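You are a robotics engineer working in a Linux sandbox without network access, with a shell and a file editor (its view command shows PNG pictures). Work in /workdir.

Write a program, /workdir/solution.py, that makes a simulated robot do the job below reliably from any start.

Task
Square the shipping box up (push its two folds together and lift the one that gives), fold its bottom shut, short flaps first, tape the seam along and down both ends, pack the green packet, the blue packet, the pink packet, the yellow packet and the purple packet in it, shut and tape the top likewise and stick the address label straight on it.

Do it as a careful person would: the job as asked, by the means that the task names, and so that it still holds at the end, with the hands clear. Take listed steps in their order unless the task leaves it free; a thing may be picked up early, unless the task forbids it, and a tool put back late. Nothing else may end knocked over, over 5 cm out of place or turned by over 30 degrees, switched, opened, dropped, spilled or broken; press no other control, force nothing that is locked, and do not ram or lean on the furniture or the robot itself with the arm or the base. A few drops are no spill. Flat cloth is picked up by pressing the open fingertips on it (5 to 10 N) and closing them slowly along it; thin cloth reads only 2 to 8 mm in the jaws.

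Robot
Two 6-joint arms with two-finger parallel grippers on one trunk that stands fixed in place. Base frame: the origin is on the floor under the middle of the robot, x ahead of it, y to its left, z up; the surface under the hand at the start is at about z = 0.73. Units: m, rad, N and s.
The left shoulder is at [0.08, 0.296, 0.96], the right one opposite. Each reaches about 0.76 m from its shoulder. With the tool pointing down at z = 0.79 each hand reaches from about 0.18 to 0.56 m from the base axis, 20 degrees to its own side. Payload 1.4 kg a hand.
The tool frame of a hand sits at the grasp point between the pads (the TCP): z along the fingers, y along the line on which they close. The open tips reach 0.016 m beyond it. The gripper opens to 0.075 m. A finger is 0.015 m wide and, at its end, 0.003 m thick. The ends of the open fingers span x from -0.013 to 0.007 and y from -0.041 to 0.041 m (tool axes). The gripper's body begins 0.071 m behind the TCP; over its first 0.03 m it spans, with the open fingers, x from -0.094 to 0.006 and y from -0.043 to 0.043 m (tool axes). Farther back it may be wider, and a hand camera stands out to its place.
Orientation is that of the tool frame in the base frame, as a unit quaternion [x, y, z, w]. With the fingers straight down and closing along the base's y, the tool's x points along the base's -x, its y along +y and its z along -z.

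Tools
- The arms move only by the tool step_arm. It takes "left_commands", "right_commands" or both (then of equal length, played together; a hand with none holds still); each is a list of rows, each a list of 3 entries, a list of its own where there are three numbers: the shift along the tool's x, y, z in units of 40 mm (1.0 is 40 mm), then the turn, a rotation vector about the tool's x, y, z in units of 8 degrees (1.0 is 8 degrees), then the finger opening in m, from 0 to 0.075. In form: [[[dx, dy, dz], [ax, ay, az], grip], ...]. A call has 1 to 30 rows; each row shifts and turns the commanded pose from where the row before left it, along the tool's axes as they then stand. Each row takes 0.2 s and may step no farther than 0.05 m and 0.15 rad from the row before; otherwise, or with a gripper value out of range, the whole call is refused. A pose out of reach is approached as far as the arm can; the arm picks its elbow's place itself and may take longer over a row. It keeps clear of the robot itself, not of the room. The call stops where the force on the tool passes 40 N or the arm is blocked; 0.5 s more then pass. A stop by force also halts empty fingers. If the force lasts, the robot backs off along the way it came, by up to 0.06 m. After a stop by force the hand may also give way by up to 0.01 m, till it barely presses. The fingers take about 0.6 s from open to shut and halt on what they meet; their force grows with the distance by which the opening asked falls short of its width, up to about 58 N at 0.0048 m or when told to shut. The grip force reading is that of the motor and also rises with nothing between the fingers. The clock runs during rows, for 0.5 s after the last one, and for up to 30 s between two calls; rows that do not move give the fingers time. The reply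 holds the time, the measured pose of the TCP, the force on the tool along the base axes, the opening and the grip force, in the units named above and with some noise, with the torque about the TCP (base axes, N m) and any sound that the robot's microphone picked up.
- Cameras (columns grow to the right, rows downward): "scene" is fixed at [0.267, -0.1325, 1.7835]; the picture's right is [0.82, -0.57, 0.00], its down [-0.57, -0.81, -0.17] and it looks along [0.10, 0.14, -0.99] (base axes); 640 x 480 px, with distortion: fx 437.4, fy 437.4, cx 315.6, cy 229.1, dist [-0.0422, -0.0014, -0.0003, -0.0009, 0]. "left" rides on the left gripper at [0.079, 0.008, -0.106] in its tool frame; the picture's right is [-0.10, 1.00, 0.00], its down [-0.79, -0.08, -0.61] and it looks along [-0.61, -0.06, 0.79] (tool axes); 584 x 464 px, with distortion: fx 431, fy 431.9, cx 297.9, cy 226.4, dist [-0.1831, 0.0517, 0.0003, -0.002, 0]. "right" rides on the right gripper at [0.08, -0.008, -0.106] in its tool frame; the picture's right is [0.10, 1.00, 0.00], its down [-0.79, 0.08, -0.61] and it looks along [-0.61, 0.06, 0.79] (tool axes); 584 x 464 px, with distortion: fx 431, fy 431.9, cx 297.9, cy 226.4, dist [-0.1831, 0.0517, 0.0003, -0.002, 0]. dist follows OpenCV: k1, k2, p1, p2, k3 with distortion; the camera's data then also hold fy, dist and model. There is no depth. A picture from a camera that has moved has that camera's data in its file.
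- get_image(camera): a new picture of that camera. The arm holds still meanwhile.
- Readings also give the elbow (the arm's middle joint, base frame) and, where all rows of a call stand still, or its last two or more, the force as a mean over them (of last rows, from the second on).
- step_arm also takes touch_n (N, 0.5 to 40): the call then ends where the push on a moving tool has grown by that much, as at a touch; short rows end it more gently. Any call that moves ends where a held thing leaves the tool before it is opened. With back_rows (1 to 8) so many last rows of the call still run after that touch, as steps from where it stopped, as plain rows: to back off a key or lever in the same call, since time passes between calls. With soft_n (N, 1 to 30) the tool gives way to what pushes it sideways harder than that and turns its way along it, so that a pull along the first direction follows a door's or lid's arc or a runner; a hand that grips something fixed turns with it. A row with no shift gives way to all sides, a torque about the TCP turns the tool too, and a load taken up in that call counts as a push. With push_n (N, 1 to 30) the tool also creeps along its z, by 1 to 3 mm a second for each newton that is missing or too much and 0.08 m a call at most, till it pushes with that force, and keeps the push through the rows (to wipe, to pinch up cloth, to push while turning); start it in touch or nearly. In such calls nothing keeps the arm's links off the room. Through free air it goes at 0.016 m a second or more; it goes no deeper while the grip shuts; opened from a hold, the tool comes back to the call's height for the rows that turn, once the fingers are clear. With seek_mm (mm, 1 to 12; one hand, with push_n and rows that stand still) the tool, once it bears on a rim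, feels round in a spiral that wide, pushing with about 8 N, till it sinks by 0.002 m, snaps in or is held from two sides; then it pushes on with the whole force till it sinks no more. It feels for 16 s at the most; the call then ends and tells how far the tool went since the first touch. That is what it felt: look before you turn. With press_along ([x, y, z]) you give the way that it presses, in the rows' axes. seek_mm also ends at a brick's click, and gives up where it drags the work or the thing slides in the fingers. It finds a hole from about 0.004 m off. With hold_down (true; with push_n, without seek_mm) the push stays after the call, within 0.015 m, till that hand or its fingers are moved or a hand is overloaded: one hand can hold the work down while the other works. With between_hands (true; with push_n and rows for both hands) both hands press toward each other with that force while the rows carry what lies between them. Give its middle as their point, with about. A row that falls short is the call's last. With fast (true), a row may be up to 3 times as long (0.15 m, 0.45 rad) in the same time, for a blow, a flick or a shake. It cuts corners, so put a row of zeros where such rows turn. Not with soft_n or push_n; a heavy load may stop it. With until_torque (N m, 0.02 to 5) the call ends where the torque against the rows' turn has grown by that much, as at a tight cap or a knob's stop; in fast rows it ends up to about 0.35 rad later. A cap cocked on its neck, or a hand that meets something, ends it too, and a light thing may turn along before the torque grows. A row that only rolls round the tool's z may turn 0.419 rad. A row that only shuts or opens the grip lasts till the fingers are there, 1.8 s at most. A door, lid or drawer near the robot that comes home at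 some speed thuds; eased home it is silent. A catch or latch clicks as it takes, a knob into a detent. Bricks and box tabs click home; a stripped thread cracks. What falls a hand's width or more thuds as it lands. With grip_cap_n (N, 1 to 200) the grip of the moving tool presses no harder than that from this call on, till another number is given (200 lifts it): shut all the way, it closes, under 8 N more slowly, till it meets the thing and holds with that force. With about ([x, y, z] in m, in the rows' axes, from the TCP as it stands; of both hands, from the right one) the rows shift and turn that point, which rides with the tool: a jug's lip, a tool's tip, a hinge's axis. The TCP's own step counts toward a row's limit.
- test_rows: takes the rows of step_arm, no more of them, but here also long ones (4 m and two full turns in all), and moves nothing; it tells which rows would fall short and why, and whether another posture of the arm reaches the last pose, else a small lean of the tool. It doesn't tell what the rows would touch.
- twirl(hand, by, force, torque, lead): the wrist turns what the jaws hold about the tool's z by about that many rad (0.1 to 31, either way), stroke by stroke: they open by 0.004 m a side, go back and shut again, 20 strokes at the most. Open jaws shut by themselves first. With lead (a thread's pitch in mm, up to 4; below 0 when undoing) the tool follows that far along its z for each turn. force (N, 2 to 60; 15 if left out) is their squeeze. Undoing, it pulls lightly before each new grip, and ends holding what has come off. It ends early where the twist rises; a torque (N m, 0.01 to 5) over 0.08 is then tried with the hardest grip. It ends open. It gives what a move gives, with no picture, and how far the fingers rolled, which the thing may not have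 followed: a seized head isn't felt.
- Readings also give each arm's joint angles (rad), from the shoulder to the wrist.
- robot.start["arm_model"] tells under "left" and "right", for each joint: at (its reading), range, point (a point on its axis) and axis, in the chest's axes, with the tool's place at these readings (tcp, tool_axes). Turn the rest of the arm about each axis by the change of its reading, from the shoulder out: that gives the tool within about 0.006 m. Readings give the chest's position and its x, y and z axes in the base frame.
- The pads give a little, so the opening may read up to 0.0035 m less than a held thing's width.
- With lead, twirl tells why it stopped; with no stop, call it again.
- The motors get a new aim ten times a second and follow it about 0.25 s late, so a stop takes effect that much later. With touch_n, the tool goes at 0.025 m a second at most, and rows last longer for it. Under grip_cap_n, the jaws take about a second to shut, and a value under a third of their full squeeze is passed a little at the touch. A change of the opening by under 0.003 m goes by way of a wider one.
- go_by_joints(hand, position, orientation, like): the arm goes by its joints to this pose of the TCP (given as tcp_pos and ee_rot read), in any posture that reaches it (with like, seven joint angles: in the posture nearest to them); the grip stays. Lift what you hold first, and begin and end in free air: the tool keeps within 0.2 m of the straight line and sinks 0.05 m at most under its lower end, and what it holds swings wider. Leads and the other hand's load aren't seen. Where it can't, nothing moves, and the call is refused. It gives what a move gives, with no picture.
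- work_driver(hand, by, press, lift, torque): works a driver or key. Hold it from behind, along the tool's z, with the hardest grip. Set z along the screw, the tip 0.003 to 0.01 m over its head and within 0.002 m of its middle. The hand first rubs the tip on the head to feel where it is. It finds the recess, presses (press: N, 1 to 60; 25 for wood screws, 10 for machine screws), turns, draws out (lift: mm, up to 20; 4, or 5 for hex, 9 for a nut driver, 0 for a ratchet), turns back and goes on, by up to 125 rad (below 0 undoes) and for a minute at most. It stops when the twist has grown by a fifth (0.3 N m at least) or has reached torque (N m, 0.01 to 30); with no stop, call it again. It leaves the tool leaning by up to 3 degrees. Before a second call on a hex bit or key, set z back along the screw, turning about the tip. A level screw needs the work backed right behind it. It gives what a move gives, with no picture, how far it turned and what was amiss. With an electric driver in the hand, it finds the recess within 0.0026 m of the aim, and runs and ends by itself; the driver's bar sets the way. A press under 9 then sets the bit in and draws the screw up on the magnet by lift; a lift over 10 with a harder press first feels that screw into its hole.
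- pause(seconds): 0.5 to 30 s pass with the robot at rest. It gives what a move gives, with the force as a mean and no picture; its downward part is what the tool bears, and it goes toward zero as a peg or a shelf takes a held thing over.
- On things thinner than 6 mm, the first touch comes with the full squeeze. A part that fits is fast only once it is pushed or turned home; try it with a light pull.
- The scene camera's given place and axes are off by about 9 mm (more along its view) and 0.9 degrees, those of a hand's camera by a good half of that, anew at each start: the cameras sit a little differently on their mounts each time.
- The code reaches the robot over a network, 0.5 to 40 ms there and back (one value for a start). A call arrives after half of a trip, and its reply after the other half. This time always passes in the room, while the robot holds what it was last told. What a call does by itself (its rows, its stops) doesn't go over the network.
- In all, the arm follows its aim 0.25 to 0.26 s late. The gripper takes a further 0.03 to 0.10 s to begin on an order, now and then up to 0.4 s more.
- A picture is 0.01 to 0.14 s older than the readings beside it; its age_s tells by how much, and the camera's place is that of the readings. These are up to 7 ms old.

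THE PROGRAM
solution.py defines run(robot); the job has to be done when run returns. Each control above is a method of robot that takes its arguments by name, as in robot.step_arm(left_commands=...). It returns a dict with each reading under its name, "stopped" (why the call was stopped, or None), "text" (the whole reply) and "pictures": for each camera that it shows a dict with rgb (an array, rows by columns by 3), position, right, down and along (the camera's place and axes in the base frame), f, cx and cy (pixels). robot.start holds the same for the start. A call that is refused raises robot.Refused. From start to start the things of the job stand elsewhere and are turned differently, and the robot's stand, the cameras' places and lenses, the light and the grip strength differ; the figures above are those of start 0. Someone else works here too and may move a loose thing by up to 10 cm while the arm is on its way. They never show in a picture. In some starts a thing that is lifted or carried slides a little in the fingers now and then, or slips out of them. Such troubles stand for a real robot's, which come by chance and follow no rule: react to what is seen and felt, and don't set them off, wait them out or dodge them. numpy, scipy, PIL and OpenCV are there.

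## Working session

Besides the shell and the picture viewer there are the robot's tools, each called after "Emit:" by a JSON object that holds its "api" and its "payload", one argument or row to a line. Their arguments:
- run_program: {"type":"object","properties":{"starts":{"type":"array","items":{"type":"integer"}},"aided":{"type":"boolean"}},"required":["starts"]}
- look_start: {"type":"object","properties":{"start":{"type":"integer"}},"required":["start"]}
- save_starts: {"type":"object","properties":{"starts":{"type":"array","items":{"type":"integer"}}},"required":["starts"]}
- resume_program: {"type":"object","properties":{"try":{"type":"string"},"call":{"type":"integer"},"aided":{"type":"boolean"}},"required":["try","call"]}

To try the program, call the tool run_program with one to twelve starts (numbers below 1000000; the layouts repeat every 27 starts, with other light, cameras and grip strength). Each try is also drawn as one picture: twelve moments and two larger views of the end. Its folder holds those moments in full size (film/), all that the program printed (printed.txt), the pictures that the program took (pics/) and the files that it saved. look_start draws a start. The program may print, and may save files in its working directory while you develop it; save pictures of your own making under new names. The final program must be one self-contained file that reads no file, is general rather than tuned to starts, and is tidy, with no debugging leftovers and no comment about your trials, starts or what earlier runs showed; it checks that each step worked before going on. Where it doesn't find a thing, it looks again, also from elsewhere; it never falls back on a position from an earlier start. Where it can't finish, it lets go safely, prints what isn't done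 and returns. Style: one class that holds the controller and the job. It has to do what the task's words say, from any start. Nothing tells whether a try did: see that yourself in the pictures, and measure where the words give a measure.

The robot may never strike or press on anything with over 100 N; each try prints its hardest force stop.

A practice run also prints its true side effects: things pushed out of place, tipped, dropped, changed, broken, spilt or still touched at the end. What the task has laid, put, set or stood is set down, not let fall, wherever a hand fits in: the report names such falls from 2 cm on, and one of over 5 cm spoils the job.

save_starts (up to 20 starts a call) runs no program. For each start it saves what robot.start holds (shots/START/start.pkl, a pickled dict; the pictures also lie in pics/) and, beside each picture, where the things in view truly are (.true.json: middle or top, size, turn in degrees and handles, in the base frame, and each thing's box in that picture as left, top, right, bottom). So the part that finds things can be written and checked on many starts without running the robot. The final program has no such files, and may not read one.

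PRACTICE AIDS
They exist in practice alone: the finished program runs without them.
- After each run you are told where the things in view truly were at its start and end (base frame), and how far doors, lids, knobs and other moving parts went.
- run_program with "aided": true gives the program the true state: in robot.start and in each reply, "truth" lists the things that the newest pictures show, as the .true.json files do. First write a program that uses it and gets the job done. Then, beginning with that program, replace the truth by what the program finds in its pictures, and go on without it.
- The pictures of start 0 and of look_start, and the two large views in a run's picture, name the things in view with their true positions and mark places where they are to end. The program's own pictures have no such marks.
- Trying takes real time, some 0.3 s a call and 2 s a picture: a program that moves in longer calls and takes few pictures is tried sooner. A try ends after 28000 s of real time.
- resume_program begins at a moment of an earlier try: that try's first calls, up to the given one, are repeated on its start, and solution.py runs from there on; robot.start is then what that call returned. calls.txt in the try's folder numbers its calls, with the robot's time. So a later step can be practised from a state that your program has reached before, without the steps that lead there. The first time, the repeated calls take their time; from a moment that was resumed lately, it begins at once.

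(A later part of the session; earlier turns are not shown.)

```bash
cd /workdir && cat src/55_flaps* src/70_pack* src/80_job*
```

```text
    # ---------------------------------------------------------------- flaps

    def fold_tracks(self, pair, onward):
        """States of the box as two facing flaps fold together, and for each hand the point of its flap and the push on it.

        The pushes cancel. They trail the flaps' turn, so that the flap that stands more upright bears the greater moment.
        """
        angles = np.maximum((0, 0, 14, 30, 48, *onward), self.flap_angle(pair))
        states, reach = [self.with_flaps(pair, angle) for angle in angles], REACH[pair[0]]
        tracks = {hand: [] for hand in HANDS}
        for k, (state, angle) in enumerate(zip(states, angles)):
            for hand in HANDS:
                centre, rot, half = self.upper_flap(state, self.side_for(hand, pair))
                push = rot @ [0, np.interp(angle, [0, 30, 60, 100], [0.1, 0.5, 0.5, 0.0]), -1] * np.interp(angle, *CREASE) * (k > 1)
                tracks[hand].append((centre + rot @ [0, reach - FLAP / 2, 0.003 if k else 0.025], push * 2 * half[0] / reach))
        return states, tracks

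    def bend(self, hand, pair):
        """How far a flap is folded, by the place of the fingertips on it."""
        centre, rot, _ = self.upper_flap(self.with_flaps(pair, 0), self.side_for(hand, pair))
        _, up, outward = (self.tips(hand) - centre) @ rot + Y * FLAP / 2
        return np.degrees(np.arctan2(-outward, up))

    def plan_fold(self, hand, pair, states, track, others):
        """A route on which the shut fingertips follow a track on their flap."""
        outward = self.panels(self.box)[self.side_for(hand, pair)][1][:, 2]
        along = cross(Z, outward)
        angles = np.array([state.flaps[self.upper_end(), pair[0]] for state in states])

        def route(spin, twist, *leans):
            inward, sideways = np.interp(angles, [0, 92, 145], leans[:3]), np.interp(angles, [0, 92, 145], leans[3:])
            return [touch(point, about(outward, sideways[k]) @ about(along, inward[k]) @ axes(-Z, along)
                          @ about(Z, spin + twist * angles[k] / angles[-1]), 0.0, push) for k, (point, push) in enumerate(track)]

        scenes, plans = [self.blocks(state) for state in states], []
        for spin in (165, 90, 150, 0, -90):
            plans.append(self.choose(hand, route, [spin - 45, -40, 40, 10, -15, -45, -45, -30], [spin + 45, 40, 70, 60, 40, 45, 45, 30],
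                                     scenes, others, first=[spin, 0, 52, 40, 18, 0, 0, 0], tries=250))
            if plans[-1].score > 0.85:
                break
        return max(plans, key=lambda plan: plan.score)

    def plan_short(self):
        """Routes for both hands; the first keeps to its own side of the box."""
        states, tracks = self.fold_tracks(SHORT, (72, 92, (92 + OVERFOLD) / 2, OVERFOLD))
        middle, frame = self.seam()
        fence = np.array([(*middle + frame @ [0.016, b, h], 0, 0) for b in np.arange(-0.08, 0.09, 0.02) for h in np.arange(0, 0.2, 0.02)])
        right = self.plan_fold("right", SHORT, states, tracks["right"], [fence] * len(states))
        return dict(right=right, left=self.plan_fold("left", SHORT, states, tracks["left"], [self.body("right", q, 0.0) for q in right.path]))

    def fold_short(self):
        """Fold both short flaps and hold them far down inside till they stay."""
        self.take_stock()
        if self.flap_angle(SHORT) >= 90 or self.flap_angle(LONG) > 25:
            return
        choices = self.bring_box([0.32, 0.04, 68], [0.41, 0.22, 100], (0.36, 0.11, 82), lambda: 1.0, self.plan_short)
        self.approach("box", **choices)
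        routes, hold = {hand: choice.route for hand, choice in choices.items()}, 15 if self.flap_angle(SHORT) else 10
        self.move(0.07, **{hand: route[1:] for hand, route in routes.items()})
        bends = [self.bend(hand, SHORT) for hand in HANDS]
        bent = min(bends) > OVERFOLD - 14
        if bent:
            self.state = self.robot.pause(seconds=hold)
        self.box = self.with_flaps(SHORT, 90)._replace(skew=90) if bent else self.with_flaps(SHORT, 0.5 * min(bends))
        self.move(0.1, **{hand: [way._replace(push=np.zeros(3)) for way in route[-2:3:-1] + route[:1] * (hold > 10)]
                          for hand, route in routes.items()})
        self.check(bent, "the short flaps don't go down")
        self.take_stock()

    def astride(self, point, slant, pitch, push=np.zeros(3), opening=0.0, tilt=0.0):
        """The right hand with its right fingertip on a point and the other, raised by a tilt, toward the far side of the seam."""
        tool = self.seam()[1] @ about(Z, slant) @ about(X, tilt) @ about(Y, 90 + pitch)
        return touch(point + tool[:, 1] * opening / 2, tool, opening, np.r_[push, cross(tool @ [0, -opening / 2, 0.015], push)])

    def plan_long(self):
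        """Routes for both hands; the right one ends with its fingers spread on both flaps, clear of the tape's start.

        Fingertips stick on card, so the hand tilts to lift the one that travels as the fingers spread.
        """
        states, tracks = self.fold_tracks(LONG, (68, 90, 90, 90, 90))
        along = self.seam()[1][:, 0]
        shares = [state.flaps[self.upper_end(), LONG[0]] / 90 for state in states]
        openings, tilts = [0.0] * (len(states) - 2) + [SPREAD] * 2, [0] * (len(states) - 3) + [10, 10, 0]

        def route(shift, slant, pitch, first_slant, first_pitch):
            return [self.astride(point + along * shift, np.interp(share, [0, 1], [first_slant, slant]),
                                 np.interp(share, [0, 1], [first_pitch, pitch]), push * (1 + 0.015 * tilt), opening, tilt)
                    for (point, push), share, opening, tilt in zip(tracks["right"], shares, openings, tilts)]

        right = self.plan_beside(slice(6), route, [0.0, 42, 42, 55, 10], [0.08, 54, 75, 90, 25], [self.blocks(state) for state in states],
                                 first=[0.05, 50, 62, 65, 18], tries=400, cost=np.array([1, 0.003, 0.008, 0, 0]))
        left = self.plan_fold("left", LONG, states, [(point + along * right.values[0], push) for point, push in tracks["left"]],
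                              [self.body("right", q, opening) for q, opening in zip(right.path, openings)])
        return dict(right=right, left=left)

    def fold_long(self, choices):
        """Fold both long flaps and leave the right hand holding them. They catch on short flaps that have sprung back."""
        self.approach("box", **choices)
        left, right = choices["left"].route, choices["right"].route
        self.move(0.06, left=left[1:5], right=right[1:5])
        caught = min(self.bend(hand, LONG) for hand in HANDS) < 25
        if caught or self.flap_angle(LONG) < 40 and min(np.linalg.norm(self.effort(hand)) for hand in HANDS) < 3:
            self.box = self.with_flaps(SHORT, 65)
            self.maybe = [self.with_flaps(LONG, angle) for angle in (16, 33, SPRUNG)]
            self.move(0.08, **{hand: choice.route[1::-1] if caught else Way(self.pose(hand)[0] + Z * 0.06, self.pose(hand)[1])
                               for hand, choice in choices.items()})
            raise Setback("the long flaps catch on the short ones")
        self.box, self.springy = self.with_flaps([*SHORT, *LONG], 90), self.flap_angle(LONG) < 90
        self.move(0.06, left=left[5:7], right=right[5:7])
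        self.check(min(self.bend(hand, LONG) for hand in HANDS) > 75, "the long flaps don't shut")
        hold = self.bear_down("right", right[-1], HOLD_PRESS)
        self.move(0.06, right=[Way(*(a + (b - a) * share for a, b in zip(*right[7:9]))) for share in np.minimum(np.arange(8) / 5, 1)] + [hold])
        self.hold_down = hold
        self.back_off("left")

    # ---------------------------------------------------------------- packing

    def plan_pick(self, name, hand, pose, tries=100):
        """The best grasp across a packet's width, as upright as may be."""
        (centre, rot), (_, width, height) = pose, PACKETS[name]

        def route(spin, lean, off, side):
            tool = rot @ about(Z, spin + off) @ leaning(lean, side)
            point = centre + Z * (height / 2 - BITE) + tool[:, 2] * [0.008, 0.008, 0]
            return [touch(point + Z * up, tool, width + 0.022) for up in (0.045, 0.0)]

        scenes = [self.blocks(but=[name])] * 2
        return max((self.choose(hand, partial(route, spin), [-35, -18, -12], [52, 18, 12], scenes, first=[0, 0, 0],
                                tries=tries, cost=np.array([0.003, 0.005, 0.01])) for spin in (0, 180)),
                   key=lambda choice: choice.score)

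    def plan_place(self, name, hand, held=0.0):
        """A way down into the box for a packet that was grasped with the fingers leaning by so much, and on to any shove.

        It leads till the packet's lowest corner is on its slot, or as little above it as may be, and then lets it swivel flat.
        """
        (middle, frame), size, (*slot, turned) = self.seam(), np.array(PACKETS[name]), SLOTS[name]
        tips, scenes = np.array([0.008 * np.sin(np.radians(held)), 0, size[2] / 2 - BITE]), [self.blocks()] * 20
        corners = (CORNERS * size / 2 - tips) @ leaning(held, 0) + Z * 0.015

        def judge(spin, floor, lean, side, yaw, across, hover, first_lean, first_side, last_side, *entry):
            lying, unturned = frame @ about(Z, spin + turned + yaw), frame @ about(Z, spin)
            tool, first, last = (rot @ about(X, s) @ leaning(a, 0) for rot, a, s in (
                (lying, lean, side), (lying, first_lean, first_side), (unturned, lean, last_side)))
            corner = np.sign([held - lean, -side, -1]) * size / 2
            foot = self.inside(*np.add(slot, [0, across, hover + size[2] / 2])) + lying @ corner
            down, flat = (foot + lying @ about(X, side) @ about(Y, tilt) @ (tips - corner) for tilt in (held - lean, 0))
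            shift = frame[:, 0] * ((flat - down) @ frame[:, 0]) * 0.6  # keeps the hand in the middle between the short flaps
            over, twist = middle + frame @ [*entry, FLAP + 0.07], turn_of(first.T @ tool)
            way_in = [touch(over + (down + shift - over) * share, first @ turn(twist * min(1.0, 1.5 * share)), size[1] + 0.008)
                      for share in (0, 0.25, 0.5, 0.78, 1)]
            points = np.array([way.place + corners @ way.rot.T - middle for way in way_in]) @ frame
            gaps = np.maximum(([LENGTH / 2, WIDTH / 2] - np.abs(points[..., :2])).min(-1), points[..., 2] - FLAP)
            room = (gaps.min(1) / [BERTH, BERTH, 0.01, 0.005, 0.002]).min()
            swivel = [touch(point, tool, size[1] + 0.008) for point in (flat + shift, flat)]
            shove = [touch(self.inside(0, *step[:2]), last, step[2]) for step in SHOVES.get(name, ())]
            score, route, path = self.rate(hand, way_in + swivel + shove, scenes, None, np.inf if room < floor else floor)
            return min(score, room), route, path

        most, index = np.array([48, 28, 8, 0.008, 0.014, 48, 40, 12, 0.06, 0.04]), np.arange(10)
        cost = np.array([0.002, 0.003, 0.005, 10, 5, 0.0005, 0.0005, 0.004, 0.3, 0.3])
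        return max((self.best_of(partial(judge, spin), -most * (index != 4), most, 0 * most, 800, cost=cost)
                    for spin in (0, 180)), key=lambda choice: choice.score)

    def drag(self, name, worth):
        """Press on a thing, on its roll if it is the gun, and draw it to where its pose is worth most.

        A packet that stands on its side or its end is pushed over instead.
        """
        (centre, rot), scene, firm = self.things[name], self.blocks(but=[name]), self.blocks(but=[name, *PACKETS])
        (middle, _, half), standing = SOLIDS[name][name == "gun"], rot[2, 2] < 0.5
        outline = self.edge_points(placed(SOLIDS[name], centre, rot), 0.02)[0] * [1, 1, 0] + Z * (TABLE + 0.02)

        def way_of(shift, bow):
            """The shift so far at some share of the way, which may bow to one side."""
            return lambda share: shift * share + cross(Z, unit(shift)) * bow * min(share, 1 - share) * 2

        def toll(way):
            """Brushing other packets costs something; hitting the rest, or leaving the known part of the table, is ruled out."""
            points = [outline + way(share) for share in np.linspace(0, 1, 9)]
            gaps, firm_gaps = ([self.gaps(there, blocks).min() for there in points] for blocks in (scene, firm))
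            wanted = min(0.012, gaps[0] - 0.001)
            if min(gaps[-1], *firm_gaps) < wanted or np.any((centre + way(1))[:2] < [self.edge + 0.05, min(self.rim, centre[1])]):
                return np.inf
            return np.linalg.norm(way(0.5)) * 2 + 0.6 * (min(gaps) < wanted)

        def route(way, u, v, spin, yaw, lean, last_lean):
            ahead = unit(way(0.5))
            if standing:
                point, press, draw = centre + Z * (centre[2] - TABLE - 0.009) - ahead * (half[2] + 0.015), 0 * Z, 0 * Z
            else:
                point, press = centre + rot @ (middle + [u, v, half[2]]) - ahead * 0.007, -Z * (9.0 if name == "gun" else 3.5)
                draw = press + ahead * 5 * (name == "gun")
            if max(lean, last_lean) > 42:  # a finger that lies low on its corner doesn't grip
                spin = 90 * round(spin / 90)
            return [touch(point + way(share) + Z * up, about(Z, yaw) @ about(Y, 180 - lean - (last_lean - lean) * share) @ about(Z, spin),
                          0.0, push) for share, up, push in ((0, 0.025, 0 * Z), (0, 0.003, 0 * Z), (0, 0.001, press), (0.5, 0.001, draw),
                                                             (1, 0.001, draw), (1, 0.001, 0 * Z), (1, 0.025, 0 * Z))]

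        shifts = [rot[:, 2] * length for length in (0.055, -0.055)] if standing else [
            about(Z, yaw) @ X * length for length in (0.04, 0.08, 0.12, 0.17, 0.22) for yaw in range(0, 360, 20)]
        bows = (0, 0.07, -0.07) if name in PACKETS and not standing else (0,)
        ways = [min((way_of(shift, bow) for bow in bows if abs(bow) < 0.5 * np.linalg.norm(shift)), key=toll)
                for shift in shifts if standing or shift[0] < 0.05]
        ways = [(min(worth((centre + way(1), rot)), 1.0) - toll(way), way) for way in ways if toll(way) < np.inf]
        plans = []
        for gain, way in sorted(ways, key=lambda pair: -pair[0])[:12]:
            for hand in self.free_hands():
                ahead, (u, v, _) = heading(centre - ARM_ROOT * [1, SIDE[hand], 1]), np.multiply(half, [0.45, 0.2, 0])
                plan = self.choose(hand, partial(route, way), [-u, -v, -180, ahead - 60, 0, 0], [u, v, 180, ahead + 60, 65, 65],
                                   tries=500, first=[0, 0, 0, ahead, 20, 20], cost=np.array([4, 8, 0, 0, 0.003, 0.003]))
                if plan.score > -0.25:  # with its costs set aside, such a plan still has room
                    plans.append((min(plan.score, 0.6) + 0.3 * gain, hand, plan._replace(score=plan.score + 0.25), way))
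            if any(plan.score > 0.85 for _, _, plan, _ in plans):
                break
        self.check(plans, "the %s is out of reach" % NAMES[name])
        _, hand, plan, way = max(plans, key=lambda plan: plan[0])
        self.approach(name, **{hand: plan})
        self.things[name] = (centre + way(1), rot)
        self.move(0.025, **{hand: plan.route[1:3]})
        self.move(0.06, **{hand: plan.route[3:]})
        self.take_stock(name)

    def grasp(self, name, hand, pick):
        """Grasp a packet and lift it."""
        self.approach(name, **{hand: pick})
        self.move(0.06, **{hand: pick.route[1]})
        self.fingers(3, dict(grip_cap_n=22), **{hand: 0.0})
        self.check(abs(self.state[hand + "_finger_gap"] - PACKETS[name][1]) < 0.008, "the fingers have missed the " + NAMES[name])
        (centre, rot), (tcp, tool) = self.things[name], self.pose(hand)
        corners = np.array([(u, v, w) for u in (-1, 0, 1) for v in (-1, 1) for w in (-1, 1)]) * PACKETS[name] / 2 @ rot.T + centre
        self.holding[hand], self.way_back = name, pick.route + pick.route[-1:] * 2
        self.cargo[hand] = np.c_[(corners - tcp) @ tool, np.full((len(corners), 2), [0.012, 0.0])]
        self.move(0.08, **{hand: pick.route[0]._replace(opening=0.0)})

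    def set_down(self, hand, route):
        """Set a packet down along a route, holding it loosely on the last two stretches, and open the fingers."""
        self.travel(hand, self.posture(hand, *route[0][:2]))
        way_in = [way._replace(opening=0.0) for way in route]
        self.move(0.12, **{hand: way_in[:-3]})
        self.check(self.state[hand + "_finger_gap"] > 0.015, "a packet has slipped out of the fingers")
        self.move(0.04, **{hand: way_in[-3]})
        self.move(0.04, 1, dict(grip_cap_n=2), **{hand: way_in[-3:]})
        self.let_go(hand)
        self.move(0.1, 2, dict(grip_cap_n=200), **{hand: route[-1]})

    def in_box(self, name):
        return np.all(np.abs((self.things[name][0] - self.box.centre) @ self.box.rot)[:2] < (LENGTH / 2, WIDTH / 2))

    def pack_room(self):
        """How well the box stands for packing: across the robot's front, where both hands reach down into it."""
        off = np.abs([self.box.centre[0] - 0.355, self.box.centre[1] - 0.09, heading(self.seam()[1][:, 0]) - 79]) / [0.03, 0.06, 8]
        return min(1.5 - 0.5 * off.max(), (self.box.centre[0] - self.edge - 0.06) / BERTH)

    def slot(self, name):
        """The pose that a packet is to have in the box."""
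        along, across, height, turned = SLOTS[name]
        across = np.sign(across) * ((WIDTH - PACKETS[name][1]) / 2 - 0.002) if name in SHOVES else across
        return self.inside(along, across, height + PACKETS[name][2] / 2), self.seam()[1] @ about(Z, turned)

    def choose_pick(self, name):
        """The hand that best takes a packet into the box, and its grasp. One that is out of reach is first drawn nearer."""
        places = {hand: self.plan_place(name, hand).score for hand in HANDS}
        hands = [hand for hand in HANDS if places[hand] > np.clip(max(places.values()) - 0.05, 0.05, 0.35)]
        self.check(hands, "there is no way into the box for the " + NAMES[name])

        def worth(pose):
            score = max(self.plan_pick(name, hand, pose, tries=24).score for hand in hands)
            return score if score > 0 else -15 * np.linalg.norm(pose[0][:2] - [0.5, 0.05])

        for drags in range(6):
            if self.things[name][1][2, 2] < 0.5:
                self.drag(name, lambda pose: -np.linalg.norm(pose[0][:2] - [0.4, 0]))
                continue
            picks = {hand: self.plan_pick(name, hand, self.things[name]) for hand in hands}
            hand = max(hands, key=lambda hand: min(picks[hand].score, places[hand] + 0.2))
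            if picks[hand].score > 0.5 or drags >= 4 or self.in_box(name):
                return hand, picks[hand]
            self.drag(name, worth)
        raise Setback("the %s doesn't lie flat" % NAMES[name])

    def fetch(self, name, hand, pick):
        """Carry a packet into its slot."""
        route = self.plan_place(name, hand, pick.values[0]).route
        way_in, shove = route[:7], route[7:]
        self.park(OTHER[hand])
        self.grasp(name, hand, pick)
        self.set_down(hand, way_in)
        self.things[name] = self.slot(name)
        if shove:
            self.move(0.08, 2, **{hand: [way_in[3], shove[0]]})
            self.move(0.05, 2, **{hand: shove[1:-1]})
        self.move(0.14, **{hand: (shove[-1:] or way_in[3:4]) + way_in[2::-1]})
        self.park(hand)

    def pack(self, name):
        """See a packet into the box. The flaps may hide it there; then it counts as packed if it isn't anywhere else."""
        self.take_stock()
        if not self.packed and not self.in_box(name):
            self.bring_box([0.32, 0.05, 68], [0.41, 0.2, 90], (0.36, 0.09, 80), self.pack_room, self.plan_short)
        if name in self.lost:
            with suppress(*[Setback] * int(self.in_box(name))):
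                self.take_stock(name)
        if not self.in_box(name):
            self.fetch(name, *self.choose_pick(name))
        elif np.linalg.norm(self.things[name][0] - self.slot(name)[0]) > 0.02 and name not in self.lost and self.things[name][1][2, 2] > 0.5:
            hand, pick = self.choose_pick(name)
            if pick.score > 0.2:
                self.fetch(name, hand, pick)
        self.take_stock()
        self.lost.add(name)
        self.follow(name, [self.look("scene")], 0.0)
        self.lost.discard(name)
        self.check(self.in_box(name), "the %s isn't in the box" % NAMES[name])
        centre, rot = self.things.pop(name)
        self.packed[name] = (self.box.rot.T @ (centre - self.box.centre), self.box.rot.T @ rot)

    # ---------------------------------------------------------------- the job

    def recover(self, keep_hold=False):
        """Take the strain off the arms, draw them back and clear them. The right hand may keep its hold on the flaps."""
        if not keep_hold or self.hold_down and np.linalg.norm(self.pose("right")[0] - self.hold_down.place) > 0.03:
            self.hold_down = None
        with suppress(Setback):
            self.send({hand: [(self.joints(hand), 0.0 if self.holding[hand] else np.clip(self.state[hand + "_finger_gap"] + 0.008, 0.02, OPEN),
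                               np.zeros(6))] * 5 for hand in self.free_hands()}, grip_cap_n=200)
        for hand, name in self.holding.items():
            if name in self.things and self.state[hand + "_finger_gap"] < 0.01:
                self.things[name] = np.r_[self.tips(hand)[:2], HEIGHTS[name]], self.things[name][1]
                self.lost.add(name)
                self.let_go(hand)
        for hand in self.free_hands():
            if np.abs(self.goal[hand] - PARK).max() > 0.1:
                with suppress(Setback):
                    self.back_off(hand)
        if self.springy and not self.hold_down:
            self.box, self.springy = self.with_flaps(LONG, SPRUNG), False
        self.clear_hands()

    def clear_hands(self):
        """Put down what the hands hold, and park them."""
        for hand in sorted(HANDS, key=lambda hand: self.holding[hand] is not None):
            if self.holding[hand] == "gun":
                self.lay_gun(*self.things["gun"])
            elif self.holding[hand] in PACKETS:
                self.set_down(hand, self.way_back)
            self.park(hand)

    def attempt(self, title, step):
        """Carry out a step; after a setback, recover and try it again. Returns whether it worked."""
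        for count in range(TRIES):
            try:
                if count:
                    self.recover(keep_hold=count != 4)
                step()
                return True
            except Exception as trouble:
                print("%s: %s" % (title, trouble))
        with suppress(Exception):
            self.recover()
        return False

    def work(self):
        steps = [("finding the things", self.get_bearings), ("squaring the box", self.stand_on_top),
                 ("sealing the bottom", self.seal), ("laying the tape gun down", self.clear_hands), ("turning the box over", self.turn_over),
                 *(("packing the " + NAMES[name], partial(self.pack, name)) for name in PACKETS),
                 ("sealing the top", self.seal), ("laying the tape gun down", self.clear_hands), ("sticking the label", self.label_box)]
        while steps and self.attempt(*steps[0]):
            del steps[0]
        if self.gun_home and not self.attempt("putting the gun back", self.return_gun):
            steps.append(("putting the gun back", None))
        self.attempt("clearing the hands", self.park)
        print("Not done: " + ", ".join(title for title, _ in steps) if steps else "The box is packed, taped and labelled.")


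def run(robot):
    BoxPacker(robot).work()
```

```bash
cd /workdir && cat src/40_box* src/42_find*; cat dev/mk.py dev/ed.py dev/harness.py dev/dl.py dev/recs.py
```

```text
    # ---------------------------------------------------------------- the box's shape

    @staticmethod
    def panels(box):
        """Blocks of the four walls, the bottom's flaps and the top's. Axes: along the crease, away from it, outward."""
        lean = np.array([-np.cos(np.radians(box.skew)), np.sin(np.radians(box.skew)), 0])
        side = np.array([lean[1], -lean[0], 0])
        along, outward = np.array([lean, -lean, X, -X]), np.array([side, -side, -Y, Y])
        middle = np.array([X * LENGTH, -X * LENGTH, -lean * WIDTH, lean * WIDTH]) / 2 + outward * CARD / 2
        span = np.array([WIDTH, WIDTH, LENGTH, LENGTH]) / 2
        blocks = [(middle[i], np.column_stack([along[i], Z, outward[i]]), (span[i], HALF_HEIGHT[i], CARD / 2)) for i in range(4)]
        for end, up in enumerate((-Z, Z)):
            for i, angle in enumerate(np.radians(box.flaps[end])):
                away, face = up * np.cos(angle) - outward[i] * np.sin(angle), outward[i] * np.cos(angle) + up * np.sin(angle)
                blocks.append((middle[i] + up * HALF_HEIGHT[i] + away * FLAP / 2, np.column_stack([along[i], away, face]),
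                               (span[i] - 0.003, FLAP / 2, CARD / 2)))
        return [(box.centre + box.rot @ centre, box.rot @ rot, np.array(half)) for centre, rot, half in blocks]

    def set_on_table(self, box, lift=0.0):
        """The same box with its lowest corner on the table, or so far above it."""
        lowest = min(centre[2] - np.abs(rot[2]) @ half for centre, rot, half in self.panels(box))
        return box._replace(centre=box.centre + Z * (TABLE + lift - lowest))

    def lying_box(self, x, y, yaw, skew=2):
        """The open box on its front wall, with its bottom toward the robot."""
        return self.set_on_table(Box(np.array([x, y, 0.0]), about(Z, yaw) @ np.column_stack([Y, Z, X]), skew, np.zeros((2, 4))))

    def slid(self, x, y, swing, shares=(0, 0.25, 0.5, 0.75, 1)):
        """States of the box as it slides to a place, swinging round."""
        box = self.box
        return [box._replace(centre=box.centre + ([x, y, box.centre[2]] - box.centre) * share, rot=about(Z, swing * share) @ box.rot)
                for share in shares]

    def side_for(self, hand, pair):
        """Of two facing walls or flaps, the one on that hand's side."""
        return max(pair, key=lambda index: SIDE[hand] * self.panels(self.box)[index][0][1])

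    def upper_end(self):
        return int(self.box.rot[2, 2] > 0)

    def upper_flap(self, box, index):
        return self.panels(box)[4 + 4 * self.upper_end() + index]

    def flap_angle(self, pair):
        return self.box.flaps[self.upper_end(), pair[0]]

    def with_flaps(self, pair, angle):
        """The box with a pair of its upper flaps at an angle."""
        flaps = self.box.flaps.copy()
        flaps[self.upper_end(), pair] = angle
        return self.box._replace(flaps=flaps)

    def seam(self):
        """The middle of the box's upper face, and axes along the seam (away and to the left), across it and up."""
        along = self.box.rot[:, 0] * np.sign(self.box.rot[:, 0] @ [1, 1, 0])
        return self.box.centre + Z * (HALF_HEIGHT[2] + CARD / 2), about(Z, heading(along))

    def inside(self, along, across, height):
        middle, frame = self.seam()
        return np.r_[middle[:2], FLOOR] + frame @ [along, across, height]

    # ---------------------------------------------------------------- finding the things

    def get_bearings(self):
        """Calibrate the arms and the cameras, and find the box, the table's edge and the things on it."""
        self.fixed, self.box, self.things = list(FIXED), None, {}
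        views, points = self.calibrate()
        self.grey = {name: self.table_grey([view for view in views if view["name"] == name]) for name in self.lens}
        rot, shift = self.level(views)
        self.shift_frame(rot, shift, views)
        self.fixed.append(self.find_leaflet(points @ rot.T + shift))
        for name in ("label", "gun", *PACKETS):
            anywhere = np.array([PLAN_X.mean(), PLAN_Y.mean(), HEIGHTS[name]]), UPRIGHT
            found = self.locate(name, views[:1], anywhere, 1.0)
            found = self.locate(name, views, found.pose, 0.01, 1) if found.sure else self.locate(name, views, anywhere, 1.0)
            self.check(found.sure, "the %s isn't in sight" % NAMES[name])
            self.things[name] = found.pose
        self.gun_home, self.edge = self.things["gun"], self.find_table_edge(views[0])
        self.rim = min(centre[1] for centre, _ in self.things.values()) - 0.02
        self.fixed.append((np.array([self.edge - 0.23, 0.77, 0.5]), UPRIGHT, np.array([0.2, 0.3, 0.47])))  # furniture beside the robot

    def level(self, views):
        """Find the flat box, and tilt the frame till the box lies level on the table. Returns the turn and the shift."""
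        score, _, guess = self.search("box", views[0], lambda *values: self.panels(self.lying_box(*values)),
                                      (PLAN_X.mean(), PLAN_Y.mean(), 0), range(-45, 46, 10), 0.4, self.fixed)
        box = self.lying_box(*guess)
        values, share = self.fit("box", views, lambda *values: self.panels(box._replace(
            centre=box.centre + values[:3], rot=turn(values[3:]) @ box.rot)), np.zeros(6), [0.02] * 3 + [0.05] * 3, self.fixed)
        self.check(score > 0.5 and share > 0.5, "the flat box isn't in sight")
        rot = turn(values[3:] * [-1, -1, 0])
        self.box = self.lying_box(*guess[:2] + values[:2], guess[2] + np.degrees(values[5]))
        return rot, self.box.centre - rot @ (box.centre + values[:3])

    def find_leaflet(self, points):
        """The leaflet that leans behind the work, as a wide wall through the features on it."""
        points, best = points[(points[:, 0] > self.box.centre[0] + 0.15) & (points[:, 2] > TABLE + 0.04) & (points[:, 1] > -0.12)], []
        for _ in range(300 * (len(points) > 8)):
            a, b, c = points[self.random.choice(len(points), 3, replace=False)]
            normal = unit(cross(b - a, c - a) + 1e-9)
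            on = points[np.abs((points - a) @ normal) < 0.004]
            if abs(normal[0]) > 0.6 and len(on) > len(best):
                best = on
        self.check(len(best) >= 8, "the leaflet isn't in sight")
        normal = np.linalg.svd(best - best.mean(0))[2][2]
        rot = axes(Z - normal * normal[2], Y - normal * normal[1])
        foot = best.mean(0) - rot[:, 2] * (best[:, 2].mean() - TABLE) / rot[2, 2]
        return foot + rot @ [0.003, 0, 0.17], rot, np.array([0.003, 0.33, 0.17])

    def find_table_edge(self, view):
        """How far ahead the table begins: the farthest long line with something darker on its near side."""
        known = self.in_sight(view, self.solids(), TABLE) * (self.cover(view, self.panels(self.box), TABLE) == 0)
        bright, columns = self.plan(view, self.colours(view)[..., 2], TABLE), np.flatnonzero(np.abs(PLAN_Y - 0.2) < 0.38)
        steps = np.where(np.minimum(known[3:], known[:-3]) > 0, np.minimum(bright[3:] - bright[:-3], 0.3), 0.0)
        lines = [(steps[np.round(row + slope * (columns - columns.mean())).astype(int), columns].mean(), PLAN_X[row + 2])
                 for row in range(15, int((self.box.centre[0] - PLAN_X[0]) / CELL)) for slope in np.linspace(-0.07, 0.07, 15)]
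        return max([x for strength, x in lines if strength > max(0.06, 0.9 * max(lines)[0])], default=0.2)

    def locate(self, name, views, expected, reach, searched=None):
        """Search some of the views within reach of an expected pose, or state of the box, and fit the outline in all."""
        hiders, most = self.solids(but=[name]), {"box": 30, "gun": 180}.get(name, 90) * (reach > 0.02)
        spread = [0.01, 0.01, 8, 8][:4 if name == "box" and len(views) > 1 and not expected.flaps.any() and expected.skew > 20 else 3]

        def pose(x, y, yaw, skewed=0.0):
            centre, rot = np.array([x, y, expected[0][2]]), about(Z, yaw) @ expected[1]
            return self.set_on_table(Box(centre, rot, expected.skew + skewed, expected.flaps)) if name == "box" else (centre, rot)

        def shape(*values):
            return self.panels(pose(*values)) if name == "box" else placed(OUTLINES[name], *pose(*values))

        score, seen, place = max((self.search(name, view, shape, (*expected[0][:2], 0), range(-most, most + 1, 12), reach, hiders)
                                  for view in views[:searched]), key=lambda found: found[0] + 0.3 * found[1])
        values, share = self.fit(name, views, shape, [*place, 0][:len(spread)], spread, hiders)
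        merit = score / max(seen, 0.25) + 2 * share
        sure = seen > 0.25 and score > 0.05 * seen and (share > 0.5 and merit > 1.35 or share > 0.42 and merit > 1.7)
        return Sighting(sure, merit, seen, pose(*values))

    def pose_of(self, name):
        return self.box if name == "box" else self.things[name]

    def landings(self, name):
        """The ways in which a thing may lie on the table at its last place: a packet also on its side or its end."""
        centre, rot = self.things[name]
        if name not in PACKETS:
            return [(np.r_[centre[:2], HEIGHTS[name]], rot)]
        return [(np.r_[centre[:2], TABLE + np.abs(lying[2]) @ PACKETS[name] / 2], lying) for lying in (UPRIGHT, about(X, 90), about(Y, 90))]

    def follow(self, name, views, tolerance):
        """Look for a thing where it is expected, then all round. Notes its pose if that is off by more than a tolerance.

        Returns the share of it that is in sight, and whether it has moved or gone.
        """
        states = [self.box, *self.maybe] if name == "box" else [self.things[name]]
        found = Sighting(False, -np.inf, 0.0, None)
        for guesses, reach in ((states, 0.0), (states, 0.01), (states, 0.15) if name == "box" else (self.landings(name), 0.5)):
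            found = max([found] + [self.locate(name, views, guess, reach) for guess in guesses], key=lambda found: found[:2])
            if reach or found.merit > 2:
                if found.sure or found.seen < 0.5 and name not in self.lost:
                    break
                self.lost.add(name)
        if not found.sure or name != "box" and found.seen < 0.45 and np.linalg.norm(found.pose[0] - states[0][0]) > 0.025:
            return 0.0, name in self.lost
        self.lost.discard(name)
        turned = np.linalg.norm(turn_of(found.pose[1] @ states[0][1].T))
        off = np.linalg.norm(found.pose[0] - states[0][0]) + turned * (0.1 if name in ("box", "gun") else 0.03)
        if off > (0.012 if found.seen < 0.6 and (tolerance or name != "box") else tolerance):
            if name == "box":
                self.box = found.pose
            else:
                self.things[name] = found.pose
        return found.seen, bool(off > 0.025)

    def survey(self, name, views, tolerance):
        """Follow a thing in some views and the others in the first. Returns its share in sight, and which have moved."""
        seen, moved = self.follow(name, views, tolerance)
        others = [other for other in ("box", *self.things) if other != name and other not in self.holding.values()]
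        return seen, [name] * moved + [other for other in others if self.follow(other, views[:1], 0.007)[1] and other not in self.lost]

    def take_stock(self, name="box", closely=False):
        """Bring the poses up to date. Till the wanted thing is well in sight, the arms make way and then look for themselves."""
        for count, hand in enumerate((None, None) * (not closely) + self.free_hands() * 3, 2 * closely):
            if count == 1:
                self.park()
            around = self.pose_of(name)[0] + self.random.normal(0, 0.012 * count, 3) * [1, 1, 0]
            views = [self.look("scene")] + (self.peek(hand, around) if hand else [])
            if self.survey(name, views, 0.0)[0] > (0.3 if count else 0.8 if self.maybe else 0.6):
                self.maybe = []
                return
        raise Setback("the %s isn't in sight" % NAMES[name])

    def confirm(self, name, hand):
        """See that things are where they were; a small one is also looked at from the hand that goes for it."""
        views = [self.look(camera) for camera in (["scene"] if name == "box" else ["scene", hand])]
        moved = self.survey(name, views, 0.004 if name == "box" else 0.0)[1] if self.alarms < 3 else []
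        self.alarms = self.alarms + 1 if moved else 0
        self.check(not moved, "not where it was: " + ", ".join(moved))

    def peek(self, hand, point, nearest=0.22):
        """A picture of a point from a hand, if it finds a place from which the point shows above its fingers."""
        self.park(OTHER[hand])
        scene, (eye, lens), other = self.blocks(), self.mount[hand], self.body(OTHER[hand], self.goal[OTHER[hand]])
        ahead = heading(point - ARM_ROOT * [1, SIDE[hand], 1])

        def judge(floor, yaw, pitch, roll, distance):
            sight = about(Z, yaw) @ about(Y, 90 + pitch) @ about(Z, roll)
            place, tool = point - sight[:, 2] * distance, sight @ about(X, -13) @ lens.T
            hidden = self.first_hit(place, (point + 0.1 * (place - point))[None], scene)[0] < 1
            score, route, path = self.rate(hand, [Way(place - tool @ eye, tool, self.grip[hand])], [scene], [other], floor)
            return score - hidden, route, path

        choice = self.best_of(judge, [ahead - 45, 35, -180, nearest], [ahead + 45, 85, 180, nearest + 0.15], enough=1.4)
        if choice.score < 0.7:
            return []
        self.travel(hand, choice.path[0])
        return [self.look(hand)]

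    def park(self, *hands):
        """Move some hands, or both, out of the way, unless they are holding the flaps."""
        for hand in sorted(set(hands or HANDS) & set(self.free_hands()), key=lambda hand: -self.pose(hand)[0][2]):
            self.travel(hand, PARK)
#!/usr/bin/env python3
"""mk.py [exp.py] [runs/X/ck_NN.pkl | runs/X@call] [stop=N] | final"""
import sys,glob,pickle,base64,zlib
src=''.join(open(f).read() for f in sorted(glob.glob('/workdir/src/*.py')))
saved=''; extra=''
for a in sys.argv[1:]:
    if a.endswith('.py'): extra+=open(a).read()
    elif a.startswith('stop='): extra+='\nSTOP=%s\n'%a[5:]
    elif a!='final':
        if '@' in a:
            R,n=a.split('@'); n=int(n); d=pickle.load(open(R+'/ck_end.pkl','rb')); rec=[r for r in pickle.load(open(R+'/rec.pkl','rb')) if r['n']<=n]
            d.update(rec[-1]['snap']); d['state']=[x for x in rec if 'left_tcp_pos' in x['reply']][-1]['reply']
        else: d=pickle.load(open(a,'rb'))
        saved=base64.b64encode(zlib.compress(pickle.dumps(d))).decode(); print('resume at call',d['calls'])
if 'final' not in sys.argv: src=src.split('\n\ndef run(robot)')[0]+open('/workdir/dev/harness.py').read()+extra+'\nSAVED=%r\n'%saved
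compile(src,'s','exec'); open('/workdir/solution.py','w').write(src)
import glob
def sub(f,a,b,n=1):
    f=glob.glob('/workdir/src/%s*'%f)[0]; s=open(f).read(); assert s.count(a)>=1,(f,a); assert n is None or s.count(a)==n,(f,a,s.count(a)); open(f,'w').write(s.replace(a,b))
def cut(f,a,z,b):
    "replace from a up to (not including) z"
    f=glob.glob('/workdir/src/%s*'%f)[0]; s=open(f).read(); i=s.index(a); k=s.index(z,i+1) if z else len(s); open(f,'w').write(s[:i]+b+s[k:])

# ======================= development harness =======================
import pickle, time, base64, zlib, traceback, copy, sys
np.set_printoptions(precision=3,suppress=True,linewidth=200)
DEV=[]; DRY=False
TN=dict(green='green packet',blue='blue packet',pink='pink packet',yellow='yellow packet',purple='purple packet',label='address label',gun='red tape gun')
WALLS=('left','right','front','back')
def plain(v):
    if isinstance(v,(Box,Way,Choice)): return (type(v).__name__,)+tuple(plain(x) for x in v)
    if isinstance(v,list): return [plain(x) for x in v]
    return copy.deepcopy(v)
def unplain(v):
    if isinstance(v,tuple) and len(v) and isinstance(v[0],str) and v[0] in('Box','Way','Choice'): return globals()[v[0]](*[unplain(x) for x in v[1:]])
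    if isinstance(v,list): return [unplain(x) for x in v]
    return v
def kabsch(A,B):
    a,b=A.mean(0),B.mean(0); U,_,Vt=np.linalg.svd((B-b).T@(A-a)); R=U@np.diag([1,1,np.linalg.det(U@Vt)])@Vt; return R,b-R@a
def fit_truth(T,last=None):
    sk=[t['now'] if k!='back wall' else 180-t['now'] for k,t in T.items() if k.endswith(' wall')]
    sk=np.mean(sk) if sk else last.skew
    fl=np.zeros((2,4)) if last is None else last.flaps.copy()
    for e,en in enumerate(('bottom','top')):
        for i,w in enumerate(WALLS):
            if f'{w} {en} flap' in T: fl[e,i]=T[f'{w} {en} flap']['now']
    P=BoxPacker.panels(Box(np.zeros(3),np.eye(3),sk,fl)); A=[];B=[]
    for i,w in enumerate(WALLS):
        k='shipping box' if w=='front' else w+' wall'
        if k in T: A.append(P[i][0]); B.append(T[k]['centre'])
        for e,en in enumerate(('bottom','top')):
            t=T.get(f'{w} {en} flap')
            if t: c,R,h=P[4+4*e+i]; A+=[c,c-R[:,1]*h[1]]; B+=[t['centre'],t['pivot']]
    R,t=kabsch(np.array(A),np.array(B))
    return Box(t,R,sk,fl)
class Spy:
    def __init__(s,robot,dev): s.r=robot; s.start=robot.start; s.Refused=robot.Refused; s.dev=dev
    def __getattr__(s,name):
        def call(**kw):
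            r=getattr(s.r,name)(**kw); s.dev.heard(name,kw,r); return r
        return call
class Dev(BoxPacker):
    SKIP=('robot','state','records','out','T','cpu','random')
    def __init__(s,robot,saved=None):
        DEV[:]=[s]; s.records=[]; s.out=open('log.txt','w'); s.T={}; s.calls=0; s.K=None; s.tbox=None; s.done=0; s.cpu=time.process_time(); s.summary=[]
        if saved and 'calls' in saved:
            s.robot=Spy(robot,s); s.random=np.random.default_rng(0); s.state=robot.start if 'left_tcp_pos' in robot.start else saved['state']
        else: BoxPacker.__init__(s,Spy(robot,s))
        s.__dict__.update({k:unplain(v) for k,v in (saved or {}).items() if k not in s.SKIP})
        s.resumed=s.done; s.done=0; s.see(robot.start); s.__dict__.setdefault('rim',-0.22)
    def snapshot(s,skip=()): return {k:plain(v) for k,v in s.__dict__.items() if k not in s.SKIP+skip}
    def see(s,r):
        for t in r.get('truth') or []: s.T[t['name'].replace('shipping box ','')]=dict(t,call=s.calls)
    def say(s,*a): print('#%d'%s.calls,*a,file=s.out,flush=True)
    def heard(s,name,kw,r):
        s.calls+=1; s.see(r)
        s.records.append(dict(n=s.calls,name=name,kw=kw,reply={k:v for k,v in r.items() if k!='pictures'},snap=None if DRY else s.snapshot(('lens','cargo','way_back','summary'))))
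        if 'left_tcp_pos' in r and name!='test_rows':
            s.state=r; o='%.1f'%r['clock']
            if DRY or kw.get('seconds')==0.5: return
            for h in HANDS:
                if h+'_commands' in kw or kw.get('hand')==h:
                    p,R=s.pose(h); g,G=s.target(h)
                    o+=' |%s %s e%s %.1fd F%s g%.1f/%.0f'%(h[0],p.round(3),((p-g)*1000).round(0),np.degrees(np.linalg.norm(turn_of(R@G.T))),s.effort(h).round(0),r[h+'_finger_gap']*1000,r[h+'_finger_force'])
            extra=[l for l in r['text'].split('\n') if not l.startswith(('clock','left_','right_','chest','left joints','right joints','stops so far'))]
            f=sys._getframe(2); names=[]
            while f and len(names)<2:
                if f.f_code.co_name not in('send','move','swing','move_both','fingers','call','wrapped','roll_tape','resync','cut_tape'): names.append(f.f_code.co_name)
                f=f.f_back
            s.say(' ',names[0],o,r['stopped'] or '',' '.join(extra))
            if s.K and 'travel' not in names: s.truths(names[0])
    def look(s,name):
        v=BoxPacker.look(s,name)
        cv2.imwrite('v%04d_%s.png'%(s.calls,name),v['rgb'][:,:,::-1])
        s.records[-1]['view']={k:x for k,x in v.items() if k not in('rgb','clear')}; v['n']=s.calls
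        return v
    def true_box(s):
        T={k:t for k,t in s.T.items() if t['call']==s.calls}
        if sum('flap' in k for k in T)<2: return None
        b=fit_truth(T,s.tbox); s.tbox=b; K,t=s.K
        return b._replace(centre=K.T@(b.centre-t),rot=K.T@b.rot)
    def true_thing(s,name):
        t=s.T.get(TN[name]); K,sh=s.K
        return t and t['call']==s.calls and (K.T@(np.array(t['centre'])-sh),t['yaw']-heading(K[:,0]),t['tilt'])
    def truths(s,where):
        b=s.true_box(); o=''
        if b:
            o='box %s d%s rot%s skew %.0f %s'%(b.centre.round(3),((b.centre-s.box.centre)*1000).round(0),np.degrees(turn_of(b.rot@s.box.rot.T)).round(0),b.skew,' '.join('%.0f'%a for a in b.flaps[s.upper_end()]))
        for h,n in s.holding.items():
            t=n and s.true_thing(n)
            if t and n=='gun':
                c,G=s.gun_pose(); o+=' gun slip %s'%((t[0]-c)@G*1000).round(0)
                if where=='tape_seam': o+=' roller %s'%(s.roller()*1000).round(0)
            elif t: p,R=s.pose(h); o+=' %s in hand %s yaw %.0f tilt %.0f'%(n,((t[0]-p)@R*1000).round(0),t[1],t[2])
        if where in('set_down','shove','fetch','stick_label','take_stock'):
            for n in (*PACKETS,'label'):
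                t=s.true_thing(n)
                if t and b and np.all(np.abs((t[0]-b.centre)@b.rot)[:2]<(0.13,0.1)) and (n=='label' or where!='stick_label'):
                    F=s.seam()[1]; o+=' %s%s %.0f/%.0f'%(n[:2],((t[0]-np.r_[b.centre[:2],FLOOR])@F*1000).round(0),(t[1]-heading(F[:,0])+90)%180-90,t[2])
        if o: s.say('      T',o)
    def mark(s,name):
        d=s.snapshot(); d['state']={k:v for k,v in s.state.items() if k!='pictures'}
        pickle.dump(d,open('ck_%s.pkl'%name,'wb'))
    def attempt(s,title,step):
        if s.done<s.resumed: s.done+=1; return True
        if s.done>=STOP: raise KeyboardInterrupt
        s.mark('%02d'%s.done); s.say('STEP',s.done,title,'t=%.0f cpu=%.0f'%(s.state['clock'],time.process_time()-s.cpu))
        def run():
            try: step()
            except Setback as e:
                s.say('SETBACK',e,' < '.join(f.name for f in traceback.extract_tb(e.__traceback__)[::-1] if f.name not in('wrapped','check','run')))
                if DRY: raise KeyboardInterrupt
                raise
            except Exception:
                s.say('SETBACK CRASH',traceback.format_exc())
                if DRY: raise KeyboardInterrupt
                raise
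        ok=BoxPacker.attempt(s,title,run); s.done+=1
        if not DRY: pickle.dump(s.records,open('rec.pkl','wb'))
        return ok
    def get_bearings(s):
        BoxPacker.get_bearings(s)
        s.say('edge %.3f'%s.edge,'leaflet',(s.fixed[len(FIXED)][0]-s.fixed[len(FIXED)][1]@[0,0,0.17]),'box',s.box.centre,'%.0f'%(heading(s.box.rot[:,0])-90),{k:v[0][:2].round(2).tolist() for k,v in s.things.items()})
        N=[k for k in s.things if TN[k] in s.T]
        if len(N)>3:
            A=np.array([s.things[k][0] for k in N]); B=np.array([s.T[TN[k]]['centre'] for k in N]); A[:,2]=B[:,2]=0
            s.K=kabsch(np.vstack([A,A+Z]),np.vstack([B,B+Z])); s.say('frame yaw %.1f'%heading(s.K[0][:,0]),'errors',(np.linalg.norm(A@s.K[0].T+s.K[1]-B,axis=1)*1000).round(1))
    def locate(s,name,views,expected,reach,searched=None):
        f=BoxPacker.locate(s,name,views,expected,reach,searched)
        if name=='box' or len(views)>1 or reach>0.02 or f.seen>0.25 and (not f.sure or np.linalg.norm(f.pose[0]-expected[0])>0.005):
            e=''
            if s.K and name!='box':
                t=s.true_thing(name)
                if t: e='err %s %.0f'%(((f.pose[0]-t[0])*1000).round(0),(heading(f.pose[1][:,0])-t[1]+45)%90-45)
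            elif s.K:
                b=s.true_box()
                if b: e='err %s rot%s skew %.0f/%.0f'%(((f.pose[0]-b.centre)*1000).round(0),np.degrees(turn_of(f.pose.rot@b.rot.T)).round(0),f.pose.skew,b.skew)
            s.say('    see',name,len(views),reach,'SURE' if f.sure else 'no','merit %.2f seen %.2f'%f[1:3],'off',((f.pose[0]-expected[0])*1000).round(0),e)
        return f
    def take_stock(s,name='box',closely=False):
        BoxPacker.take_stock(s,name,closely)
        if s.K: s.truths('take_stock')
    def approach(s,name,**c):
        s.say('APPROACH',sys._getframe(1).f_code.co_name,name,*['%s %.2f %s'%(h,x.score,'' if x.values is None else x.values.round(2)) for h,x in c.items()])
        s.summary.append((sys._getframe(1).f_code.co_name,min(x.score for x in c.values())))
        BoxPacker.approach(s,name,**c)
    def find_spot(s,*a):
        t=time.process_time(); r=BoxPacker.find_spot(s,*a); s.say('SPOT',sys._getframe(1).f_code.co_name,'%.2f'%r[0],r[1],'room %.2f'%a[0](*r[1]),{h:round(float(c.score),2) for h,c in r[2].items()},'%.1fs'%(time.process_time()-t))
        s.summary.append(('spot',r[0])); return r
    def recover(s,keep_hold=False):
        s.say('RECOVER',keep_hold,bool(s.hold_down))
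        try: BoxPacker.recover(s,keep_hold)
        except Exception as e:
            s.say('SETBACK in recover',e if isinstance(e,Setback) else traceback.format_exc()); raise
    def aim_tape(s):
        BoxPacker.aim_tape(s); s.say('VEER',s.veer,'room %.2f'%s.tape_room()); s.summary.append(('tape',s.tape_room()))
    def sight_gun(s,tol):
        h=s.gun_hold; r=BoxPacker.sight_gun(s,tol); o=''; t=s.K and s.T.get('red tape gun')
        if t and t['call']==s.calls:
            K,sh=s.K; c=K.T@(np.array(t['centre'])-sh); C,G=s.gun_pose(); u=(K.T@(np.array(t['handles'][0])-sh)-c)@G; piv=np.arctan2(-u[2],-u[0])
            o='true piv %.1f roller off %s'%(np.degrees(piv),(((c-C)@G+[0,0,0.139*piv])*1000).round(0))
        s.say('SIGHT shift %.1f turned %.1f'%(r*1000,np.degrees(turn_of(s.gun_hold[1]@h[1].T))[1]),o); return r
    def plan_place(s,name,hand,held=0.0):
        r=BoxPacker.plan_place(s,name,hand,held); s.say('PLACE',name,hand,'held %.0f'%held,'%.2f'%r.score,r.values.round(3))
        if held: s.summary.append(('place',r.score))
        return r
    def drag(s,name,worth):
        a=s.things[name][0]; BoxPacker.drag(s,name,worth); s.say('DRAGGED',name,a[:2],s.things[name][0][:2])
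    def bend(s,hand,pair):
        r=BoxPacker.bend(s,hand,pair); s.say('    bend',hand,'%.0f'%r); return r
def run(robot):
    saved=pickle.loads(zlib.decompress(base64.b64decode(SAVED))) if SAVED else None
    if saved and 'calls' not in saved: saved=saved.get(tuple(np.round(robot.start['pictures']['scene']['position'],3)))
    d=Dev(robot,saved)
    try: main(d)
    except KeyboardInterrupt: pass
    except Exception: print(traceback.format_exc()[-700:]); d.say(traceback.format_exc())
    finally:
        d.say('END t=%.0f cpu=%.0f'%(d.state['clock'],time.process_time()-d.cpu)); d.mark('end'); pickle.dump(d.records,open('rec.pkl','wb'))
STOP=99
def main(d): d.work()
# exec me: d=load(layout, step) gives a dry Dev at a checkpoint
import sys; _a=sys.argv; sys.argv=['x']; __name__='dl'
exec(open('/workdir/dev/dry.py').read()); sys.argv=_a
def load(path,seed=0,cls=None):
    os.makedirs('/tmp/dl',exist_ok=True); W=pickle.load(open(path,'rb')); os.chdir('/tmp/dl')
    start=pickle.load(open('/workdir/shots/0/start.pkl','rb')); f=Fake(start); d=(cls or Dry)(f); d.out=sys.stdout
    d.__dict__.update({k:unplain(v) for k,v in W.items() if k in d.__dict__ and k not in d.SKIP}); d.layout=99; d.K=None; d.summary=[]; d.random=np.random.default_rng(seed)
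    d.rim=d.rim or -0.22; d.state=f.reply(); return d
import sys,glob,pickle,os
os.environ['OMP_NUM_THREADS']=os.environ['OPENBLAS_NUM_THREADS']='1'
exec(compile(''.join(open(f).read() for f in sorted(glob.glob('/workdir/src/*.py')))+open('/workdir/dev/harness.py').read(),'sol','exec'))
DRY=True
class Stub:
    Refused=ValueError
    start=pickle.load(open('/workdir/shots/0/start.pkl','rb'))
def records(R): return pickle.load(open(R+'/rec.pkl','rb'))
def at(R,n,rec=None):
    "a Dev as it stood after call n of a run"
    rec=[r for r in rec or records(R) if r['n']<=n]; cwd=os.getcwd(); os.chdir('/tmp'); d=Dev(Stub()); os.chdir(cwd); d.out=sys.stdout
    S=pickle.load(open(R+'/ck_end.pkl','rb')); S.update(rec[-1]['snap'])
    d.__dict__.update({k:unplain(v) for k,v in S.items() if k not in d.SKIP}); d.state=[x for x in rec if 'left_tcp_pos' in x['reply']][-1]['reply']
    d.cargo={h:np.zeros((0,5)) for h in HANDS}
    if d.holding['left']=='gun': d.hold_gun(*d.gun_hold)
    for r in rec[-3:]: d.calls=r['n']; d.see(r['reply'])
    return d
def view(R,n,d,rec=None):
    r=[r for r in rec or records(R) if r['n']==n][0]; v=dict(r['view']); v['rgb']=np.ascontiguousarray(cv2.imread('%s/v%04d_%s.png'%(R,n,v['name']))[:,:,::-1]); v['clear']=d.clear_of_robot(v); return v
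def show_fit(b,name,view,blocks,hiders,s=2,reach=0.005,pad=25):
    pts,dirs=b.edge_points(blocks); i,sd,off,w=b.find_edges(name,view,pts,dirs,stack(blocks),stack(hiders),reach)
    im=(255*(view['rgb']/255)**0.7).astype('u1'); im[view['clear']==0]//=2; im=cv2.resize(im,None,fx=s,fy=s,interpolation=cv2.INTER_CUBIC)
    for p,q,ww in zip(b.project(view,pts[i]),b.project(view,pts[i]+sd*off[:,None]),w):
        cv2.circle(im,tuple(((p+.5)*s).astype(int)),1,(0,0,255),-1); cv2.circle(im,tuple(((q+.5)*s).astype(int)),2,(255,int(255*ww),0),-1)
    P=b.project(view,pts); P=P[(P>-90).all(1)]
    if len(P):
        lo=np.maximum((P.min(0)-pad)*s,0).astype(int); hi=((P.max(0)+pad)*s).astype(int); im=im[lo[1]:hi[1],lo[0]:hi[0]]
    return im[:,:,::-1]
def sheet(ims,h=300,f='/workdir/v/m.png'):
    ims=[cv2.resize(i,None,fx=h/i.shape[0],fy=h/i.shape[0]) for i in ims if i.size]; cv2.imwrite(f,np.hstack(ims))
```

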